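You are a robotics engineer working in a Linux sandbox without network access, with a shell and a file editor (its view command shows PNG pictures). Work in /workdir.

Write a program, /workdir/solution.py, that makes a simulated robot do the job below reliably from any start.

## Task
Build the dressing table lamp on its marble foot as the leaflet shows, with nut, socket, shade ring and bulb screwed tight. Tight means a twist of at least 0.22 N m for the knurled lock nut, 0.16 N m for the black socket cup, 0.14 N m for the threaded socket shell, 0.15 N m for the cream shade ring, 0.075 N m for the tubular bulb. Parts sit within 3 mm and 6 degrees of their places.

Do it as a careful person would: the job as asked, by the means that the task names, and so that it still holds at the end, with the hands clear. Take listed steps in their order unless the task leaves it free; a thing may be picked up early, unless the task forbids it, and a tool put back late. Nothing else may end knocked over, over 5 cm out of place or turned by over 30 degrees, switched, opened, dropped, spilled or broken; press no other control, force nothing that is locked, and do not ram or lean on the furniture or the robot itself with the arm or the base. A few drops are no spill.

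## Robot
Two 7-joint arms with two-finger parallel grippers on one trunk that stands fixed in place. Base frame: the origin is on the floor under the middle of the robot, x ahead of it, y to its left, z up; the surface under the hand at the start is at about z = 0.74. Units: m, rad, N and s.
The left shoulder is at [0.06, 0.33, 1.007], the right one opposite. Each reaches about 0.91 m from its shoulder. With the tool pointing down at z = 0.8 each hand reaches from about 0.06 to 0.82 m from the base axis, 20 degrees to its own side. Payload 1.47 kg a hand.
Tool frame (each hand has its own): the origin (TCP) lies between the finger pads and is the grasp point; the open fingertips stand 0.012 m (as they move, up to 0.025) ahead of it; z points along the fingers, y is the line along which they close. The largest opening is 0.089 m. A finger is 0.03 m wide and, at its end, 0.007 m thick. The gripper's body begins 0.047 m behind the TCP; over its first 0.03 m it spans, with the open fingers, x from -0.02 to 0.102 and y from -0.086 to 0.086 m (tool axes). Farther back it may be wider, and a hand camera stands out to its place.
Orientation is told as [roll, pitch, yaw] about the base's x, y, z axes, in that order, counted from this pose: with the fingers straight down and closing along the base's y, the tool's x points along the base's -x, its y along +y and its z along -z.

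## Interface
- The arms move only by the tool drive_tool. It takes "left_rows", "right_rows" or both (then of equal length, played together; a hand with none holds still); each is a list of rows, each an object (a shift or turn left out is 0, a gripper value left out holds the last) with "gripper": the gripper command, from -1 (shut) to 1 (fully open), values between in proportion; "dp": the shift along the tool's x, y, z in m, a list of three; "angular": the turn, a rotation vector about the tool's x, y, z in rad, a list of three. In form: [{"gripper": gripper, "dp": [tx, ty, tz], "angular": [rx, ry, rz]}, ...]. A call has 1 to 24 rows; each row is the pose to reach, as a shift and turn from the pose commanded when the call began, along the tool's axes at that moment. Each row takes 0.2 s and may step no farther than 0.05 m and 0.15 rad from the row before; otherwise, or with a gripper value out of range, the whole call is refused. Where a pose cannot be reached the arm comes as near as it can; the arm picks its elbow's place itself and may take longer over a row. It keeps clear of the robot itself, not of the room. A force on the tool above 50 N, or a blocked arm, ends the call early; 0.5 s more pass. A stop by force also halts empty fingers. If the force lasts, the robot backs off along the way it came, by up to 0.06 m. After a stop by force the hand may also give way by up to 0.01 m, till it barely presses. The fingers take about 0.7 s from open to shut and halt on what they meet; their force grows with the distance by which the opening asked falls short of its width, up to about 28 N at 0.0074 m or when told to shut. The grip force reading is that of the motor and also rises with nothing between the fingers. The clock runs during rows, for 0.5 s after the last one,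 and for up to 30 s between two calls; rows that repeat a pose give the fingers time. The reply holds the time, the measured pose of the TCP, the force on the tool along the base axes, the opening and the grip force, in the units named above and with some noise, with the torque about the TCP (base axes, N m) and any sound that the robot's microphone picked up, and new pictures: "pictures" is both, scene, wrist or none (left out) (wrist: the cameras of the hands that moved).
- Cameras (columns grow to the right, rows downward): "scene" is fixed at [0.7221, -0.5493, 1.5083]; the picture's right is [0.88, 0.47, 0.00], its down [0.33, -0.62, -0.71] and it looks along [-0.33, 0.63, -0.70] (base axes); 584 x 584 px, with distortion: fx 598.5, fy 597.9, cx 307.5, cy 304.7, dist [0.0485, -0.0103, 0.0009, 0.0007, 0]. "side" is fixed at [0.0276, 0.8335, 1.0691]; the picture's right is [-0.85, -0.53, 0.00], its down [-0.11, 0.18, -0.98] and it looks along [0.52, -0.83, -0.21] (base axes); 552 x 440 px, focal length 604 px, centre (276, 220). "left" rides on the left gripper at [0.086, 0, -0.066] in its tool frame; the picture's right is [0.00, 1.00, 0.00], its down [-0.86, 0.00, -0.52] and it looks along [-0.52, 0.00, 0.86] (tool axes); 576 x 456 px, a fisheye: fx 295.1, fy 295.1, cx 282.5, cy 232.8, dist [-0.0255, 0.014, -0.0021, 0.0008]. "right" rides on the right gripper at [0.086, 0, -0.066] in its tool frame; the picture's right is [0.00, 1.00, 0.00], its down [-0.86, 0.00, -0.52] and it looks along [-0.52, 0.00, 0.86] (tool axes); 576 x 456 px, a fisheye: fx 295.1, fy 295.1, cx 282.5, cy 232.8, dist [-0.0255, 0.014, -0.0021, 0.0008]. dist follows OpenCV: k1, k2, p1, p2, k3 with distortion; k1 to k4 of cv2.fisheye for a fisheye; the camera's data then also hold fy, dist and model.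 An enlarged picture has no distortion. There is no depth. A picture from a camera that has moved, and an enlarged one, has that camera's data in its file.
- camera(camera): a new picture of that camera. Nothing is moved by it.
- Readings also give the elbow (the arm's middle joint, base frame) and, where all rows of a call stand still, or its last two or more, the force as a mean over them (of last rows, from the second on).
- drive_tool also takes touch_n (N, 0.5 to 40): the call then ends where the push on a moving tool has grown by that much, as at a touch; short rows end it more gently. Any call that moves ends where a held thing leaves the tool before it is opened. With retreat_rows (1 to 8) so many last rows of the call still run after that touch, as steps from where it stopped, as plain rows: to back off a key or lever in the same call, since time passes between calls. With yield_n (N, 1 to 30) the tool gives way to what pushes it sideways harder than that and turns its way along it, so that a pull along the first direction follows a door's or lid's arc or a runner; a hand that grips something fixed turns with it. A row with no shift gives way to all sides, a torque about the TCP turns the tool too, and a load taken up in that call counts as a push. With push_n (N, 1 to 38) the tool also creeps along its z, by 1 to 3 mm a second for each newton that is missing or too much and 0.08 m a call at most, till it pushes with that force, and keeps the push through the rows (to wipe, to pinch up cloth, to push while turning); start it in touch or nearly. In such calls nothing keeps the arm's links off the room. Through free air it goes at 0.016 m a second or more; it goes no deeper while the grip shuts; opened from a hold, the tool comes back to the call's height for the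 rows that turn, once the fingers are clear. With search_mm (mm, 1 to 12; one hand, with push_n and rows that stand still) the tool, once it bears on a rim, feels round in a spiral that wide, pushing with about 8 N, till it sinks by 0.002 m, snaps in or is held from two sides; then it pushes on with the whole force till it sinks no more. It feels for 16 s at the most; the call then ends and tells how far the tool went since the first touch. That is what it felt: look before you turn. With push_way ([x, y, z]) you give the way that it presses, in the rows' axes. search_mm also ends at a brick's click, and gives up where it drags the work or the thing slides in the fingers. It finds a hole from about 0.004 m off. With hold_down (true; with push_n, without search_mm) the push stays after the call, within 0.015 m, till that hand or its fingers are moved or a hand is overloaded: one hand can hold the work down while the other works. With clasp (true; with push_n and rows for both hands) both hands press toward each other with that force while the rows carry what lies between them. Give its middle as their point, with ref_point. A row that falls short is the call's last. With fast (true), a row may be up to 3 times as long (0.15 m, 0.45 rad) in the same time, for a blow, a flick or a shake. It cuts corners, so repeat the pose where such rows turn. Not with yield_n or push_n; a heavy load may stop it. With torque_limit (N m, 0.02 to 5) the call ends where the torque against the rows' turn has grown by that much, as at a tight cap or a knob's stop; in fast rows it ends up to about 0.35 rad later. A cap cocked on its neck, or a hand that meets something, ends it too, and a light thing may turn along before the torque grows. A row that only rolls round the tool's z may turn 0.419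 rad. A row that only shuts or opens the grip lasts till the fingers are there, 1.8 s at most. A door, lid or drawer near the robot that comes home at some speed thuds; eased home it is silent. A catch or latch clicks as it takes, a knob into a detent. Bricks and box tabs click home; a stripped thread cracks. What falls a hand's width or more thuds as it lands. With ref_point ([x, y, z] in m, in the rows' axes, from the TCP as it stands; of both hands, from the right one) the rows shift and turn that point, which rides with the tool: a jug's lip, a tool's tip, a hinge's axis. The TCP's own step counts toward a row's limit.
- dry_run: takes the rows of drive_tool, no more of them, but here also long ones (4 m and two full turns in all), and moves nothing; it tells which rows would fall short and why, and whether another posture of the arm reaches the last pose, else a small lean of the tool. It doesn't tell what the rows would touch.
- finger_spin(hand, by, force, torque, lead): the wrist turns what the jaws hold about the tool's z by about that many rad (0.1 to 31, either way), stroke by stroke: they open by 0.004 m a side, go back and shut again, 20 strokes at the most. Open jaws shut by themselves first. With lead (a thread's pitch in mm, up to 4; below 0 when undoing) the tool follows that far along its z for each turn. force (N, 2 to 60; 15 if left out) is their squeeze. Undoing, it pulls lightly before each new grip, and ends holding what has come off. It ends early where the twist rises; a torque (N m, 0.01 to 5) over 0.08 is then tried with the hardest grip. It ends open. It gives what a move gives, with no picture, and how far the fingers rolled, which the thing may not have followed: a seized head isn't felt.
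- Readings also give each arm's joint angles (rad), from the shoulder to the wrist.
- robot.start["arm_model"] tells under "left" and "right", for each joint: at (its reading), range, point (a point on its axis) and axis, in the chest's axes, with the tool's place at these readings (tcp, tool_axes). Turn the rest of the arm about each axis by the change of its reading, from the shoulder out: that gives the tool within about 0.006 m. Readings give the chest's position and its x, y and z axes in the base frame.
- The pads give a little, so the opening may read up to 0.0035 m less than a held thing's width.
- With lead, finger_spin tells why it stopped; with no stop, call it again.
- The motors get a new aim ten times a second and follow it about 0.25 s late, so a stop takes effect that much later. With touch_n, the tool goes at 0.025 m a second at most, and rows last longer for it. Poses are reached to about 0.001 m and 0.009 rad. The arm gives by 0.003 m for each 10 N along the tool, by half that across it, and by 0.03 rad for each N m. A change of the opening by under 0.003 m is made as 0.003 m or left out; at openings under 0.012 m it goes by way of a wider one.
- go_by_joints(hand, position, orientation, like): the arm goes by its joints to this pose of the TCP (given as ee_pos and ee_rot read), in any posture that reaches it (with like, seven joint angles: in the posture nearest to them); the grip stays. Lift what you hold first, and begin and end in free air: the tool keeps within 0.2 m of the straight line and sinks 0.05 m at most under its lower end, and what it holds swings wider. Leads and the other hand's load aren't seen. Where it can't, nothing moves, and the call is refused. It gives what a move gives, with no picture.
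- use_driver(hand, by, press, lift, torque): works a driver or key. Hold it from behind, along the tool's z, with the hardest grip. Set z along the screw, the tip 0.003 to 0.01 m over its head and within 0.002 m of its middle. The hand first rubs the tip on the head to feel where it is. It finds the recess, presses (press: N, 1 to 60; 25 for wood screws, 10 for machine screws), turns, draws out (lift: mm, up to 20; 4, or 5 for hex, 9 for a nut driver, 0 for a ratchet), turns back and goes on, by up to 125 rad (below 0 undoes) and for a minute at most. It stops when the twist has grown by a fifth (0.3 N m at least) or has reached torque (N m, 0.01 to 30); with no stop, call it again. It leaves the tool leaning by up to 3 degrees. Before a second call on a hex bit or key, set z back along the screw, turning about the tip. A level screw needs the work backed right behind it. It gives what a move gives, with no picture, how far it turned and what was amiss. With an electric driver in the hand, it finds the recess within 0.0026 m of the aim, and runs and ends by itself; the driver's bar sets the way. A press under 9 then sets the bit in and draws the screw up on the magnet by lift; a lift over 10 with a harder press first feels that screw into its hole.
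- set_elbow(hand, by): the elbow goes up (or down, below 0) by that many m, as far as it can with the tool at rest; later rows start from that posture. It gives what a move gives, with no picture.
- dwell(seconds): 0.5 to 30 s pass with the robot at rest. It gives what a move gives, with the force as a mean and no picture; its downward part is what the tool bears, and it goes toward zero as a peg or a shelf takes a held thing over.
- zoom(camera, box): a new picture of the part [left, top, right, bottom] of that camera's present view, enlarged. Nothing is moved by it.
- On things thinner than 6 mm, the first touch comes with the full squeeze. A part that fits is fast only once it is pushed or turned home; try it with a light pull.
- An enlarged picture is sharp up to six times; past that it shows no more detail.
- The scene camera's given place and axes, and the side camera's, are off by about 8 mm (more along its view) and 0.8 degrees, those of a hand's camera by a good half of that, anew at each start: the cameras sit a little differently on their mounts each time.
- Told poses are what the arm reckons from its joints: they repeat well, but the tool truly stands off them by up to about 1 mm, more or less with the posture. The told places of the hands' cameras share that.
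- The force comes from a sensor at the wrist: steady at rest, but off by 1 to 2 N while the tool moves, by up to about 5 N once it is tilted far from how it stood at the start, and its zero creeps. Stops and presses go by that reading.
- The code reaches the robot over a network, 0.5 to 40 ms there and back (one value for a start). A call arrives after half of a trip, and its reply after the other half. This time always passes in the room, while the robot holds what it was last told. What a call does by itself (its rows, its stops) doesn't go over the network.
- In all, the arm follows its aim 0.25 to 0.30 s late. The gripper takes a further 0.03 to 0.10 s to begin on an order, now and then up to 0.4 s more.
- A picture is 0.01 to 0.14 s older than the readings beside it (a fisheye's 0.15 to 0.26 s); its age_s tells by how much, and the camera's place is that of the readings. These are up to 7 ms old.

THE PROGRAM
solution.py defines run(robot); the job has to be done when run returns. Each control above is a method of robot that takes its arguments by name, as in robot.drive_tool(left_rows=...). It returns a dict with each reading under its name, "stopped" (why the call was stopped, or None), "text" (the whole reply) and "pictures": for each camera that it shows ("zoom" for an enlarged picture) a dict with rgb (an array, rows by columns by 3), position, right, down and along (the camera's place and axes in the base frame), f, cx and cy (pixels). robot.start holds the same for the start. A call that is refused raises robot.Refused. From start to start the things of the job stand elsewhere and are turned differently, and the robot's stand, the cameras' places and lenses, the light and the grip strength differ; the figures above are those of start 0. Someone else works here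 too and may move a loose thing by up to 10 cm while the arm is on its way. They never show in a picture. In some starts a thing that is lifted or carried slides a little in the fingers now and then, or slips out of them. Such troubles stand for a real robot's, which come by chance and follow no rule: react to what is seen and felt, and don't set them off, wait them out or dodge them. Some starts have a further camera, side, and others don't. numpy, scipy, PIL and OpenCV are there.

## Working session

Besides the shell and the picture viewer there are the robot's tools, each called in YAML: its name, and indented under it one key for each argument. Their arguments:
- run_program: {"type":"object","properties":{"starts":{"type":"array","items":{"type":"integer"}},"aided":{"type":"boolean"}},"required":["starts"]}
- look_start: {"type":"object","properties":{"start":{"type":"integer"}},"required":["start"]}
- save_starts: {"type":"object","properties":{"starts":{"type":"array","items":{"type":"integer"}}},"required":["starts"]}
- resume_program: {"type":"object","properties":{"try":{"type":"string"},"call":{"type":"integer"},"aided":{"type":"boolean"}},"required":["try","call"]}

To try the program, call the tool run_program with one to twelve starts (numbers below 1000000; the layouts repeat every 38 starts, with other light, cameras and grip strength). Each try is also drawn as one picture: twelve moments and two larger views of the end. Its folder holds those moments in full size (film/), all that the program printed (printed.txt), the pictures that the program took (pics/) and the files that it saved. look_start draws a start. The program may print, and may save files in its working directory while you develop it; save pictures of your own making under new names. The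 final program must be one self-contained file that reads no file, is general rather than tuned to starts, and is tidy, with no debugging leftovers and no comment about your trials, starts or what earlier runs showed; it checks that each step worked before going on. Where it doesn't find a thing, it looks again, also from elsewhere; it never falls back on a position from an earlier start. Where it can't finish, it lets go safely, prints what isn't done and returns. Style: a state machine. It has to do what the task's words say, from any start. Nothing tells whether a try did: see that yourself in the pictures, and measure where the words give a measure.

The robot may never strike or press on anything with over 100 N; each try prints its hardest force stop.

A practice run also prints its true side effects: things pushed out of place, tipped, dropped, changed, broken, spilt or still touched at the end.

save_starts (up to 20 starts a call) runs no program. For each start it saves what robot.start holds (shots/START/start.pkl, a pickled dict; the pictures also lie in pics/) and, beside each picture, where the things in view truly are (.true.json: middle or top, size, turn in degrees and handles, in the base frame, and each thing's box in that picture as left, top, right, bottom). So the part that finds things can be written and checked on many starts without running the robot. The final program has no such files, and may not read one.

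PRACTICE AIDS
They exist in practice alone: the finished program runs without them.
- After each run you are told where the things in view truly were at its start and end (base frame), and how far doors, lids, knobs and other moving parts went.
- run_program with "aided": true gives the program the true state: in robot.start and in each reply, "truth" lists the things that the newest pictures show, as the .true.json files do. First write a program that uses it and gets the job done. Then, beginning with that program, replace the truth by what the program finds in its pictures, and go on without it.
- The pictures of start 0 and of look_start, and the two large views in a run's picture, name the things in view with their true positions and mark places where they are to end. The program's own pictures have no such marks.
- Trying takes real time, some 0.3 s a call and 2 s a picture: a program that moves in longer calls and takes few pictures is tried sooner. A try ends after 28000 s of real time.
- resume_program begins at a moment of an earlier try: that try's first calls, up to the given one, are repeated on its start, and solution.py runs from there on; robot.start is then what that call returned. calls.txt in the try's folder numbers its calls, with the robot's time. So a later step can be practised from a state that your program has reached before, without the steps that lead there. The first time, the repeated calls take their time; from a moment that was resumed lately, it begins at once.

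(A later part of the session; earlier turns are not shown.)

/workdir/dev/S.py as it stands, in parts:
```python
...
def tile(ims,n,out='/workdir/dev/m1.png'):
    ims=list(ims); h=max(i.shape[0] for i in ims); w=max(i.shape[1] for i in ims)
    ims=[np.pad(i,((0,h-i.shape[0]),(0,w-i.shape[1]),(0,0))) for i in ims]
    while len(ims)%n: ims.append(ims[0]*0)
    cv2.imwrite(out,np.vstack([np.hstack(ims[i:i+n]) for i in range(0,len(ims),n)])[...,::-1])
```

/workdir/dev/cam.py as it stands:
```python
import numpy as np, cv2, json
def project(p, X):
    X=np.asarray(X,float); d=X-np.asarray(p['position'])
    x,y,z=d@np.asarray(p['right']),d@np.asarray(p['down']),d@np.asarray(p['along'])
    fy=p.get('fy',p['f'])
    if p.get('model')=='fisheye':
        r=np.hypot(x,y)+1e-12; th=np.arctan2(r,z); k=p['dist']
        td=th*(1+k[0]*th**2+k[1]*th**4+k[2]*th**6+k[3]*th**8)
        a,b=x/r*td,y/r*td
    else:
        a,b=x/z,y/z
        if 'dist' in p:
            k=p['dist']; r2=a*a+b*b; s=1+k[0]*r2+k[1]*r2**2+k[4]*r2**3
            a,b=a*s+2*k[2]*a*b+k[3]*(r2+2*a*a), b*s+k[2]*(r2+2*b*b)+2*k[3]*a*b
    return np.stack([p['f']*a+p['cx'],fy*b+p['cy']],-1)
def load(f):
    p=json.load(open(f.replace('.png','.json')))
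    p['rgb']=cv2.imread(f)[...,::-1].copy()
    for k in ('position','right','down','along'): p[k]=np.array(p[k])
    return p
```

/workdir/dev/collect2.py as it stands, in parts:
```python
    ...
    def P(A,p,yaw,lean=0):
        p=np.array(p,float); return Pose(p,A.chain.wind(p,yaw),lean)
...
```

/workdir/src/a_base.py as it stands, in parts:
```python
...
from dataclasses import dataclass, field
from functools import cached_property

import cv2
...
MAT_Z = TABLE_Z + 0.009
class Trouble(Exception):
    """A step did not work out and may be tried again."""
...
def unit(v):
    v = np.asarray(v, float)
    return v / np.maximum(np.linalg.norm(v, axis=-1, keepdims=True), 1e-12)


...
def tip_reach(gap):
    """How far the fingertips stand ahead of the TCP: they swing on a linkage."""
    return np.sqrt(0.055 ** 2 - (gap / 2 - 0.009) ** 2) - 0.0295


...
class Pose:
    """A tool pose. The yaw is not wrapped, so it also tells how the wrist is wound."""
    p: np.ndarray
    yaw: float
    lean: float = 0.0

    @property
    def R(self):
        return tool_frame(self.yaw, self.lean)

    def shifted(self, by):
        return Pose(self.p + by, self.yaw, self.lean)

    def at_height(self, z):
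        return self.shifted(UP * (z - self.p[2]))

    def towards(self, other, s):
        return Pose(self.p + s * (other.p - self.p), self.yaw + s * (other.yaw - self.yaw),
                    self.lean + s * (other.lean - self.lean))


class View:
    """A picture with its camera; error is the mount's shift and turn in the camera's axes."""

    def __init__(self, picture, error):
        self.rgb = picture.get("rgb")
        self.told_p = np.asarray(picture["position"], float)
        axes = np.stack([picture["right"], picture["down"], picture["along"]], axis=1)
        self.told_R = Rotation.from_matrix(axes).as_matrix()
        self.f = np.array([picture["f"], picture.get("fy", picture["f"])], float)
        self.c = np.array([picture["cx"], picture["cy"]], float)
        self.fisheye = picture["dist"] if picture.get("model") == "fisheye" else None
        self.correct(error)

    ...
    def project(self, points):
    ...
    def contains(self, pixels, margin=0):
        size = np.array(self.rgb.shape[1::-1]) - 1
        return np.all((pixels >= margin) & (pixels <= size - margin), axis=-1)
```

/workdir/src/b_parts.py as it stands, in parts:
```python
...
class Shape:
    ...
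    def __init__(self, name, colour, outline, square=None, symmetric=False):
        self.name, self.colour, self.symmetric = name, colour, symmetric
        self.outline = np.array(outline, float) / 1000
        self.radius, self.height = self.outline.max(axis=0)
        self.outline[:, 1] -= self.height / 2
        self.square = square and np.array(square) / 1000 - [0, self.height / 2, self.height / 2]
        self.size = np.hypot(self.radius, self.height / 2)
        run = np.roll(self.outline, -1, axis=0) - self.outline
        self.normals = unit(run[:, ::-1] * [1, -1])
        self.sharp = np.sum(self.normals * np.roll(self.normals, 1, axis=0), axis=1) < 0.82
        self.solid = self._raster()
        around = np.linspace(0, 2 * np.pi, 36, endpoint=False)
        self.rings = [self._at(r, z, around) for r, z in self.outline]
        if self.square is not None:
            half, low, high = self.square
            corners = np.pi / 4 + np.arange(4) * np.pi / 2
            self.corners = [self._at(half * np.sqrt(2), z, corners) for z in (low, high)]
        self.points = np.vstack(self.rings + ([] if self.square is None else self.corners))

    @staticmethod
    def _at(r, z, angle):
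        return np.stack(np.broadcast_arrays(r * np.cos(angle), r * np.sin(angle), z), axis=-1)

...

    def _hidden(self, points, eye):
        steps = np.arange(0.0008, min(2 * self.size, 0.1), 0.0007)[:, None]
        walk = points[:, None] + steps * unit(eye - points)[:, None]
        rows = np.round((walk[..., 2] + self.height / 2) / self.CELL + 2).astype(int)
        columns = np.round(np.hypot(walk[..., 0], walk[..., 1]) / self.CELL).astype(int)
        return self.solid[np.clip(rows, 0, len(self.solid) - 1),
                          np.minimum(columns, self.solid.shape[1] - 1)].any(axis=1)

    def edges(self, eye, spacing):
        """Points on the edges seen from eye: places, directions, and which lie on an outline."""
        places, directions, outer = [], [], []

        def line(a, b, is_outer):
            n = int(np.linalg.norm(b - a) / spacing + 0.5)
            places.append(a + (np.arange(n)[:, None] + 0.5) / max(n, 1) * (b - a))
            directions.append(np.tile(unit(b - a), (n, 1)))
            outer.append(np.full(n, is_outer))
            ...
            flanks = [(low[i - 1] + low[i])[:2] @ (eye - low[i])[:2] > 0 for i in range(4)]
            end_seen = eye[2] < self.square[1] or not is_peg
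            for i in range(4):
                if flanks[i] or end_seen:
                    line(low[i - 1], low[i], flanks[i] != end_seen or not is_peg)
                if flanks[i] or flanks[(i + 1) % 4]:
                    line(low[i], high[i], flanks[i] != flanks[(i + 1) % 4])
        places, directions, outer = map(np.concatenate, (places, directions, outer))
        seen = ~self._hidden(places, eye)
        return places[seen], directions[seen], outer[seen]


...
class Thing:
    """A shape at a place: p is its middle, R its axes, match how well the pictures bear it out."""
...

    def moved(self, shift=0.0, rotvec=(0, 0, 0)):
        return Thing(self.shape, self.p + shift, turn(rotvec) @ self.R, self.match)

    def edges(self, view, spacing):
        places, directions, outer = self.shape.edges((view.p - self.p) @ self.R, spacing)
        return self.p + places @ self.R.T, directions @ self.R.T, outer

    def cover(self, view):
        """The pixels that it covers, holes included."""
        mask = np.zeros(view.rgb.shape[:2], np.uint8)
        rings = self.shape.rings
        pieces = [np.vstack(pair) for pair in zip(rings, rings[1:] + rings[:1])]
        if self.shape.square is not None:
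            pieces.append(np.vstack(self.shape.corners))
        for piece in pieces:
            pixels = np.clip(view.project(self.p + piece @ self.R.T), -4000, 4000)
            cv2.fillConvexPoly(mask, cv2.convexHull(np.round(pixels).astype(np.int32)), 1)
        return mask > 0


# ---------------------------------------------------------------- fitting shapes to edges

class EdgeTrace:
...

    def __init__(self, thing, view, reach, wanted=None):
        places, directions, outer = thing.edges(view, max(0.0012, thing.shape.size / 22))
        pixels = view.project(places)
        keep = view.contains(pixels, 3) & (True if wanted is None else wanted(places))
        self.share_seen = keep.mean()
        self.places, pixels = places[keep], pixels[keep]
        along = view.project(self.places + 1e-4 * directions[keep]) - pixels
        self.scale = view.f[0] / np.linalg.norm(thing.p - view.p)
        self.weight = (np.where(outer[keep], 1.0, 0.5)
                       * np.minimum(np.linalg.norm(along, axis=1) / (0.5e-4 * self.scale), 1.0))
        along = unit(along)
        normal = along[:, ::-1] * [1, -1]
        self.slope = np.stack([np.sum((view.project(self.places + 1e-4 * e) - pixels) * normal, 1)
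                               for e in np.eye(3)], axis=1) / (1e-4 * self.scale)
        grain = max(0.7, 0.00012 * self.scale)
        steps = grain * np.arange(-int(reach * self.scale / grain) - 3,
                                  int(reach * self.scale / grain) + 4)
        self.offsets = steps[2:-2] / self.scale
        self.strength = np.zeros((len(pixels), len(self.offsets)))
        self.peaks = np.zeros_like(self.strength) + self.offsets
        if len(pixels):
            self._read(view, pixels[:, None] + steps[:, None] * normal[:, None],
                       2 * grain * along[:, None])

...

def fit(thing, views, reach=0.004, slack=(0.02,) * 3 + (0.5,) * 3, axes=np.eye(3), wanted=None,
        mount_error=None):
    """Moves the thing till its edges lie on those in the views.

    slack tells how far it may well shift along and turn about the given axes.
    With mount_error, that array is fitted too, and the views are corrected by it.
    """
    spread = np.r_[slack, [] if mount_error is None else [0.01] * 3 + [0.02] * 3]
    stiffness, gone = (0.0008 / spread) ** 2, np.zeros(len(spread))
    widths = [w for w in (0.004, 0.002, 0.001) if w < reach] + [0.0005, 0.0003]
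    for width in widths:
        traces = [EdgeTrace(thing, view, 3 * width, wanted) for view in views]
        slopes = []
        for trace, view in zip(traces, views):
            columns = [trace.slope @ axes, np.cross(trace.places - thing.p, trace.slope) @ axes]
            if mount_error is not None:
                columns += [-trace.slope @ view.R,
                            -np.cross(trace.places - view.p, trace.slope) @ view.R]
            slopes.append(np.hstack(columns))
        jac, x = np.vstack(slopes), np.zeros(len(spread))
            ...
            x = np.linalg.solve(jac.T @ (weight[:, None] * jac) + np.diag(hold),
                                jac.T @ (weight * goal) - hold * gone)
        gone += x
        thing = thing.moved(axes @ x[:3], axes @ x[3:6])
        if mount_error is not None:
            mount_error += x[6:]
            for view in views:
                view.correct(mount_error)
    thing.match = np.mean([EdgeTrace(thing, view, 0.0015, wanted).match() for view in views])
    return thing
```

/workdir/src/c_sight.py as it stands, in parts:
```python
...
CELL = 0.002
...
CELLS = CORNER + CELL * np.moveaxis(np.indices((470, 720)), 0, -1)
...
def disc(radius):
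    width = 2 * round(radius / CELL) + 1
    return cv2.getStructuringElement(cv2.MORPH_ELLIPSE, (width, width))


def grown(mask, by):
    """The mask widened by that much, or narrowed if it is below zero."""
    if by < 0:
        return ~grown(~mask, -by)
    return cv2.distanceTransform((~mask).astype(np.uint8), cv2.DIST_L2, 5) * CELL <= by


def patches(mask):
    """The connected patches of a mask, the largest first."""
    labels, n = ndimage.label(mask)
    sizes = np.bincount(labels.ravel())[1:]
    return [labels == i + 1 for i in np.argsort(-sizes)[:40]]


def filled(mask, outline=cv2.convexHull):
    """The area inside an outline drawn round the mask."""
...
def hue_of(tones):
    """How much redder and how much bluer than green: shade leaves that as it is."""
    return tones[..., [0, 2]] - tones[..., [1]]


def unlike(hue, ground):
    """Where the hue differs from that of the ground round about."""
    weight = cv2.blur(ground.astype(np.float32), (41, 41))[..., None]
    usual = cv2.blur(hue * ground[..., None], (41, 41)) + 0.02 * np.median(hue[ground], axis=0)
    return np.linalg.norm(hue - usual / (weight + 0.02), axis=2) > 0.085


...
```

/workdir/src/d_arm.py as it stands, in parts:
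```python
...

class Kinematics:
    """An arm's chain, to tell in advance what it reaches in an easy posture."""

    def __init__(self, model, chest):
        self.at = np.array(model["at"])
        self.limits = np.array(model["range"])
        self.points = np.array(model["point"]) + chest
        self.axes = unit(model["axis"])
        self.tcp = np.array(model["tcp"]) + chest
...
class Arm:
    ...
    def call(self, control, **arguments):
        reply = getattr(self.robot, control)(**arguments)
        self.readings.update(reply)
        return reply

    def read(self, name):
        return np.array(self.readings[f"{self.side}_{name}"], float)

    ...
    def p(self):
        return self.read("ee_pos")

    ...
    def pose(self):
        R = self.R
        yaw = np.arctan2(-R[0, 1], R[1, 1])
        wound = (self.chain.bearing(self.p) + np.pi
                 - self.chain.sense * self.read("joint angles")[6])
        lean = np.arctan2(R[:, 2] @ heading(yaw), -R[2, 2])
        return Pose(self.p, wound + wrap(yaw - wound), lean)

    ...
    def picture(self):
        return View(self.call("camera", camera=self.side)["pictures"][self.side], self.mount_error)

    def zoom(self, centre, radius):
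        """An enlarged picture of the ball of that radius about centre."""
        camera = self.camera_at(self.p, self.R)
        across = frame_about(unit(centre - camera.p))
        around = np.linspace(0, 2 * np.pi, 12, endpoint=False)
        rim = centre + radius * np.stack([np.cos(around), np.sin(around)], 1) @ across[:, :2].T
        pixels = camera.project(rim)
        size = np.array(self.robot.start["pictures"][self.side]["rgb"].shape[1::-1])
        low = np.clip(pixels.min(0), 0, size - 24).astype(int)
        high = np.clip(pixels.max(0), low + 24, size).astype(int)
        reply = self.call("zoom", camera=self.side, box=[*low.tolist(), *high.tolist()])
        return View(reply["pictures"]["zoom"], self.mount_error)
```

View /workdir/dev/m1.png

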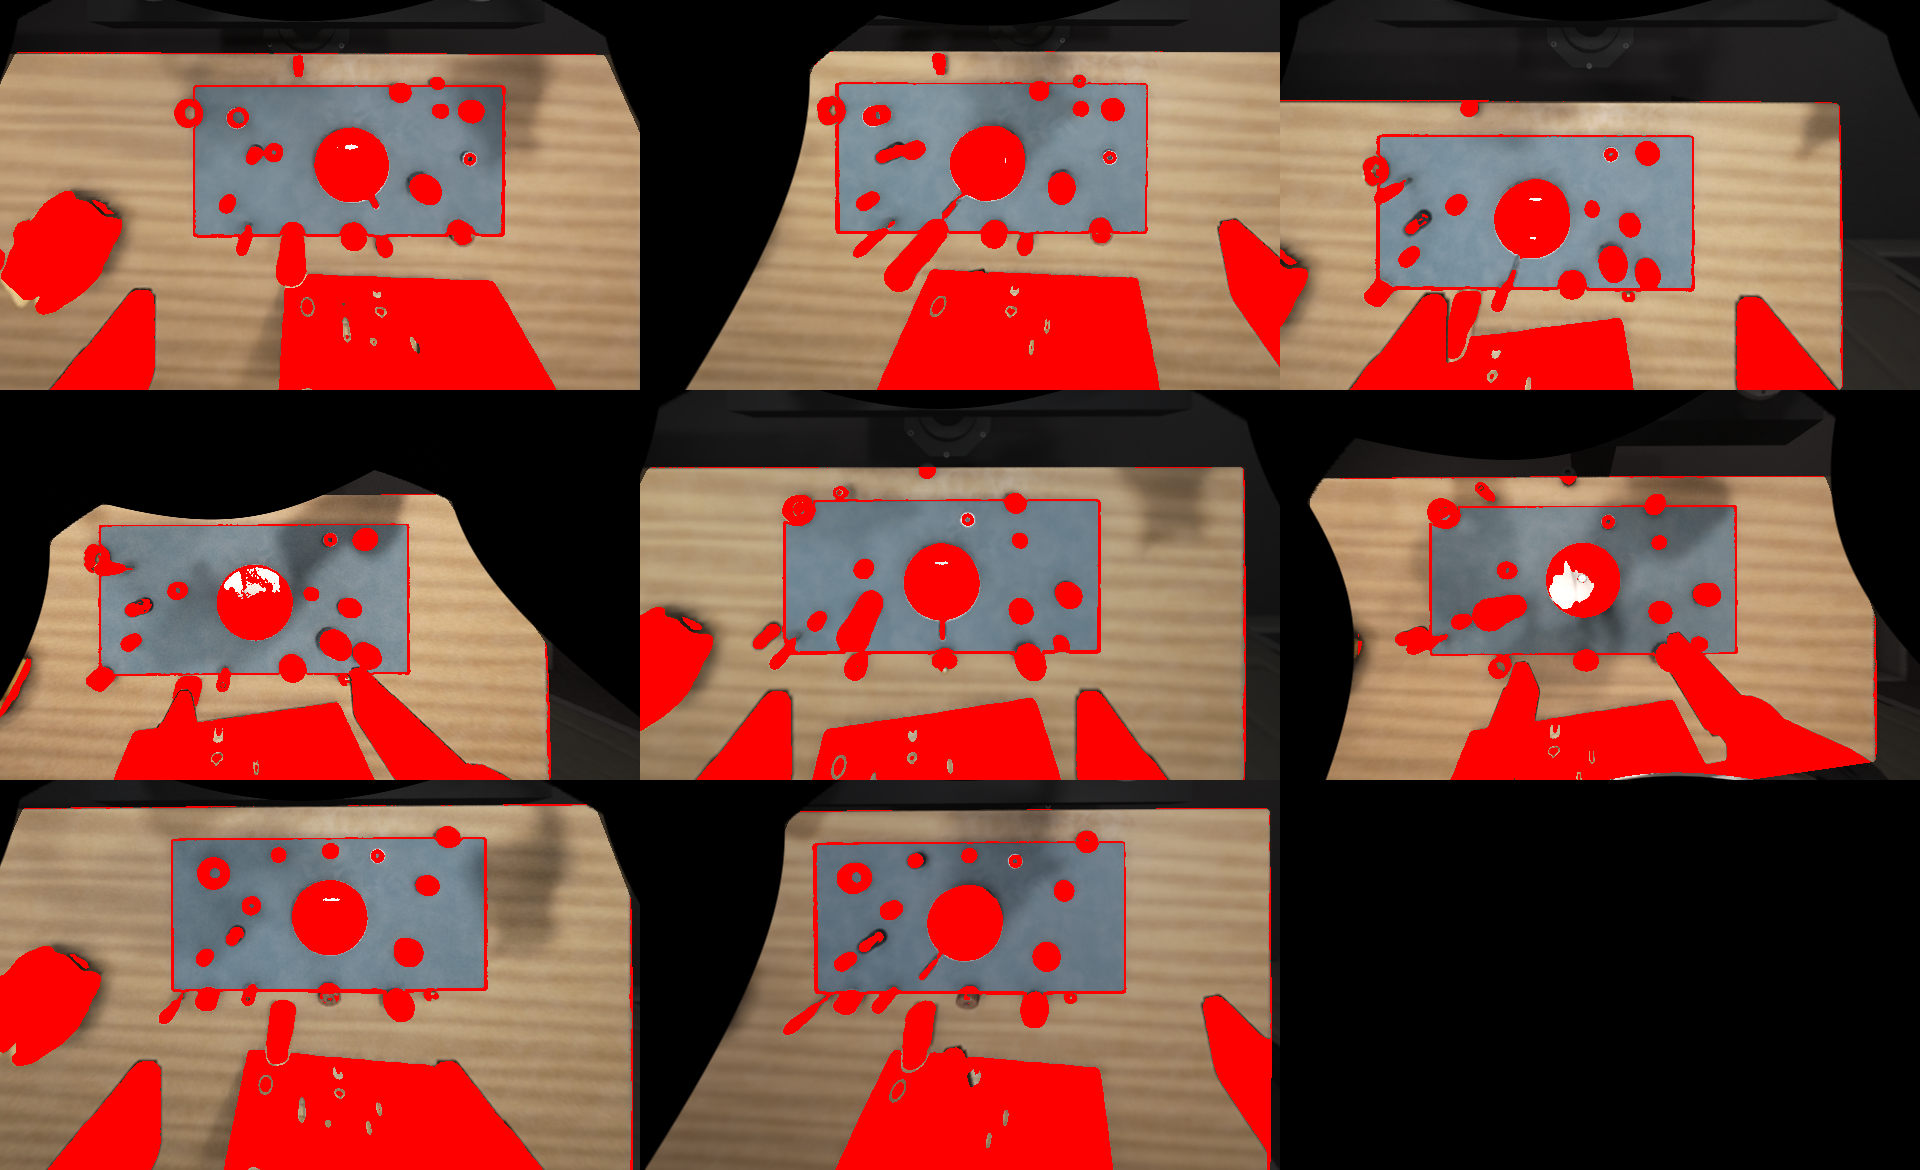

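```bash
cd /workdir && python3 - <<'EOF'
s=open('src/a_base.py').read()
s=s.replace('''from functools import cached_property
''','''from functools import cached_property, lru_cache
from itertools import islice, product
''')
s=s.replace('''    def towards(self, other, s):''','''    def backed(self, by):
        return self.shifted(-by * self.R[:, 2])

    def towards(self, other, s):''')
s=s.replace('''    def __init__(self, picture, error):
        self.rgb = picture.get("rgb")
''','''    def __init__(self, picture, error, hand=None):
        self.rgb = picture.get("rgb")
        self.blockers = [hand] if hand else []
''')
s=s.replace('''        return np.all((pixels >= margin) & (pixels <= size - margin), axis=-1)
''','''        inside = np.all((pixels >= margin) & (pixels <= size - margin), axis=-1)
        if self.fisheye is not None:
            inside &= np.linalg.norm(pixels - self.c, axis=-1) < self.f[0]
        return inside

    def shows(self, points, others=()):
        """Which points are in the picture, and behind neither the hand nor the other things."""
        shown = self.contains(self.project(points), 3)
        for blocker in [*self.blockers, *others]:
            shown[shown] = ~blocker.blocks(points[shown], self.p)
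        return shown
''')
open('src/a_base.py','w').write(s)

s=open('src/b_parts.py').read()
a=s.index('    def _hidden'); b=s.index('    def edges(self, eye')
s=s[:a]+'''    def blocks(self, points, eye):
        """Which points it hides from the eye."""
        way = unit(eye - points)
        start = np.maximum(-np.sum(points * way, axis=1, keepdims=True) - self.size, 0.0008)
        steps = start + np.arange(0, 2 * self.size, 0.0007)
        walk = points[:, None] + steps[..., None] * way[:, None]
        rows = np.round((walk[..., 2] + self.height / 2) / self.CELL + 2).astype(int)
        columns = np.round(np.hypot(walk[..., 0], walk[..., 1]) / self.CELL).astype(int)
        return self.solid[np.clip(rows, 0, len(self.solid) - 1),
                          np.minimum(columns, self.solid.shape[1] - 1)].any(axis=1)

'''+s[b:]
s=s.replace("~self._hidden(places, eye)","~self.blocks(places, eye)")
s=s.replace('''        self.rings = [self._at(r, z, around) for r, z in self.outline]
''','''        rings = [self._at(r, z, around) for r, z in self.outline]
        self.pieces = [np.vstack(pair) for pair in zip(rings, rings[1:] + rings[:1])]
''')
s=s.replace('''        self.points = np.vstack(self.rings + ([] if self.square is None else self.corners))
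''','''            self.pieces.append(np.vstack(self.corners))
            rings += self.corners
        self.points = np.vstack(rings)
''')
a=s.index('    def cover(self'); b=s.index('# ---------------------------------------------------------------- fitting')
s=s[:a]+'''    def blocks(self, points, eye):
        return self.shape.blocks((points - self.p) @ self.R, (eye - self.p) @ self.R)

    def cover(self, view):
        """The pixels that it covers, holes included."""
        mask = np.zeros(view.rgb.shape[:2], np.uint8)
        for piece in self.pieces:
            pixels = np.clip(view.project(piece), -4000, 4000)
            cv2.fillConvexPoly(mask, cv2.convexHull(np.round(pixels).astype(np.int32)), 1)
        return mask > 0


'''+s[b:]
s=s.replace('''    def moved(self, shift''','''    @property
    def pieces(self):
        """Sets of points whose convex hulls make it up."""
        return [self.p + piece @ self.R.T for piece in self.shape.pieces]

    def carried(self, tool):
        """Where it is in the room, if it is given in the frame of a tool at that pose."""
        return Thing(self.shape, tool.p + tool.R @ self.p, tool.R @ self.R, self.match)

    def seen_from(self, tool):
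        return Thing(self.shape, (self.p - tool.p) @ tool.R, tool.R.T @ self.R, self.match)

    def moved(self, shift''')
s=s.replace('reach, wanted=None):','reach, others=()):')
s=s.replace("keep = view.contains(pixels, 3) & (True if wanted is None else wanted(places))","keep = view.shows(places, others)")
s=s.replace("axes=np.eye(3), wanted=None,","axes=np.eye(3), others=(),").replace("width, wanted)","width, others)").replace("0.0015, wanted)","0.0015, others)")
open('src/b_parts.py','w').write(s)

s=open('src/c_sight.py').read()
a=s.index('def unlike')
s=s[:a]+'''def unlike(tones, ground):
    """Where the hue differs from that of the ground round about, or the brightness sharply."""
    looks = np.dstack([hue_of(tones), tones[..., 1]])
    weight = cv2.blur(ground.astype(np.float32), (41, 41))[..., None]
    usual = cv2.blur(looks * ground[..., None], (41, 41)) + 0.02 * np.median(looks[ground], axis=0)
    off = looks - usual / (weight + 0.02)
    sharp = cv2.morphologyEx(tones[..., 1], cv2.MORPH_GRADIENT, disc(0.003)) > 0.25
    return ((np.hypot(off[..., 0], off[..., 1]) > 0.085) | (off[..., 2] > 0.4)
            | (sharp & (off[..., 2] < -0.3)))


class PlanView:
    """A wide picture laid on the table: where it shows mat, bare ground and other things."""

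    def __init__(self, view):
        places = np.dstack([CELLS, np.full(CELLS.shape[:2], MAT_Z)])
        self.view, self.pixels = view, view.project(places).astype(np.float32)
        self.seen = view.shows(places)
        tones = cv2.remap(view.tones, self.pixels, None, cv2.INTER_LINEAR)
        hue = hue_of(tones)
        warmth = hue[..., 0] - hue[..., 1]
        lit = self.seen & (tones[..., 1] > np.log(70))
        mat = self._like(hue, lit & (warmth < -0.13))
        wood = self._like(hue, lit & (warmth > 0.25))
        self.mat = filled(patches(grown(grown(mat & lit, -0.002), 0.002))[0])
        broad = [p for p in patches(grown(wood & lit, -0.004)) if p.sum() * CELL ** 2 > 0.003]
        self.table = filled(self.mat | grown(np.any(broad, axis=0), 0.004))
        odd = np.where(self.mat, unlike(tones, mat & self.mat), unlike(tones, wood & ~self.mat))
        border = grown(self.mat, 0.007) & ~grown(self.mat, -0.003)
        odd &= self.seen & grown(self.table, -0.004) & ~border
        odd = ndimage.binary_fill_holes(grown(grown(odd, 0.006), -0.006))
        self.odd = grown(grown(odd, -0.004), 0.004)
        self.bare = self.seen & self.table & ~self.odd

    def _like(self, hue, sample):
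        if sample.sum() * CELL ** 2 < 0.01:
            raise Trouble("the mat and the table are not in view")
        return self.seen & (np.linalg.norm(hue - np.median(hue[sample], axis=0), axis=2) < 0.12)

    def covered(self, thing):
        """The cells that the thing hides in this picture."""
        mask = thing.cover(self.view).astype(np.uint8)
        return cv2.remap(mask, self.pixels, None, cv2.INTER_NEAREST) > 0
'''
open('src/c_sight.py','w').write(s)

s=open('src/d_arm.py').read()
s=s.replace('''class Kinematics:''','''def hand_boxes(gap):
    """Corners of boxes round the gripper: first four for the fingers, last two for the camera."""
    side, tip = 500 * gap, 1000 * tip_reach(gap)
    finger = np.array([[(-15, 0, -38), (15, 7, 0)], [(-11, 0, -45), (11, 13, -10)],
                       [(-12, 0, -60), (12, 27, -36)], [(-10, 0, -90), (10, 48, -56)]])
    fingers = [(box + [0, side, tip]) * [1, sign, 1] for box in finger for sign in (1, -1)]
    body = [[(-22, -52, -80), (30, 52, -45)], [(-58, -52, -180), (38, 52, -80)],
            [(30, -8, -125), (80, 8, -92)], [(76, -14, -95), (104, 14, -65)]]
    return np.sort(np.concatenate([fingers, body]), axis=1) / 1000


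@lru_cache(maxsize=None)
def hand_points(gap):
    """Points on the fingers' ends, and on the rest of the gripper, in the tool's frame."""
    def skin(boxes, spacing):
        points = []
        for low, high in boxes:
            lines = [np.linspace(a, b, int((b - a) / spacing) + 2) for a, b in zip(low, high)]
            grid = np.stack(np.meshgrid(*lines), axis=-1).reshape(-1, 3)
            points.append(grid[((grid == low) | (grid == high)).any(axis=1)])
        return np.vstack(points)

    boxes = hand_boxes(gap)
    return skin(boxes[:4], 0.005), skin(boxes[4:], 0.015)


@dataclass
class Hand:
    """A gripper as it stood for a picture."""
    p: np.ndarray
    R: np.ndarray
    gap: float

    def blocks(self, points, eye):
        eye, way = (eye - self.p) @ self.R, (points - eye) @ self.R + 1e-9
        hidden = np.zeros(len(points), bool)
        for low, high in hand_boxes(self.gap)[:-2]:
            a, b = (low - 0.0015 - eye) / way, (high + 0.0015 - eye) / way
            enters, leaves = np.minimum(a, b).max(axis=1), np.maximum(a, b).min(axis=1)
            hidden |= (enters < leaves) & (enters > 0) & (enters < 0.9)
        return hidden


class Kinematics:''')
s=s.replace('''        return View(self.call("camera", camera=self.side)["pictures"][self.side], self.mount_error)
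''','''        reply = self.call("camera", camera=self.side)
        return View(reply["pictures"][self.side], self.mount_error, Hand(self.p, self.R, self.gap))
''')
s=s.replace('''View(reply["pictures"]["zoom"], self.mount_error)''','''View(reply["pictures"]["zoom"], self.mount_error, Hand(self.p, self.R, self.gap))''')
open('src/d_arm.py','w').write(s)
EOF
cat > dev/t8.py <<'EOF'
from S import *
ims=[]
for s in (0,1,2,5):
    D=pickle.load(open(f'/workdir/runs/012_start{s}/data.pkl','rb'))
    for k in ('first','wide_left')[:1+(s in(0,5))]:
        v=View(D[k],np.zeros(6))
        mR=np.array([[0,1,0],[-0.8545,0,-0.5195],[-0.5195,0,0.8545]]).T; R=v.R@mR.T; p=v.p-R@[0.086,0,-0.066]
        v.blockers=[Hand(p,R,0.089)]; t=time.time(); P=PlanView(v); print(time.time()-t)
        im=cv2.remap(v.rgb,P.pixels,None,cv2.INTER_LINEAR)
        o=im.copy(); o[P.odd]=o[P.odd]//2+np.uint8((127,0,0)); o[~P.table]//=3; o[~P.seen,1]=90
        ims.append(o[30:420,40:680])
tile(ims,3)
EOF
cd dev && python3 t8.py
```

```text
0.5947165489196777
0.40828990936279297
0.5974709987640381
0.5024278163909912
0.476503849029541
0.4945957660675049
```

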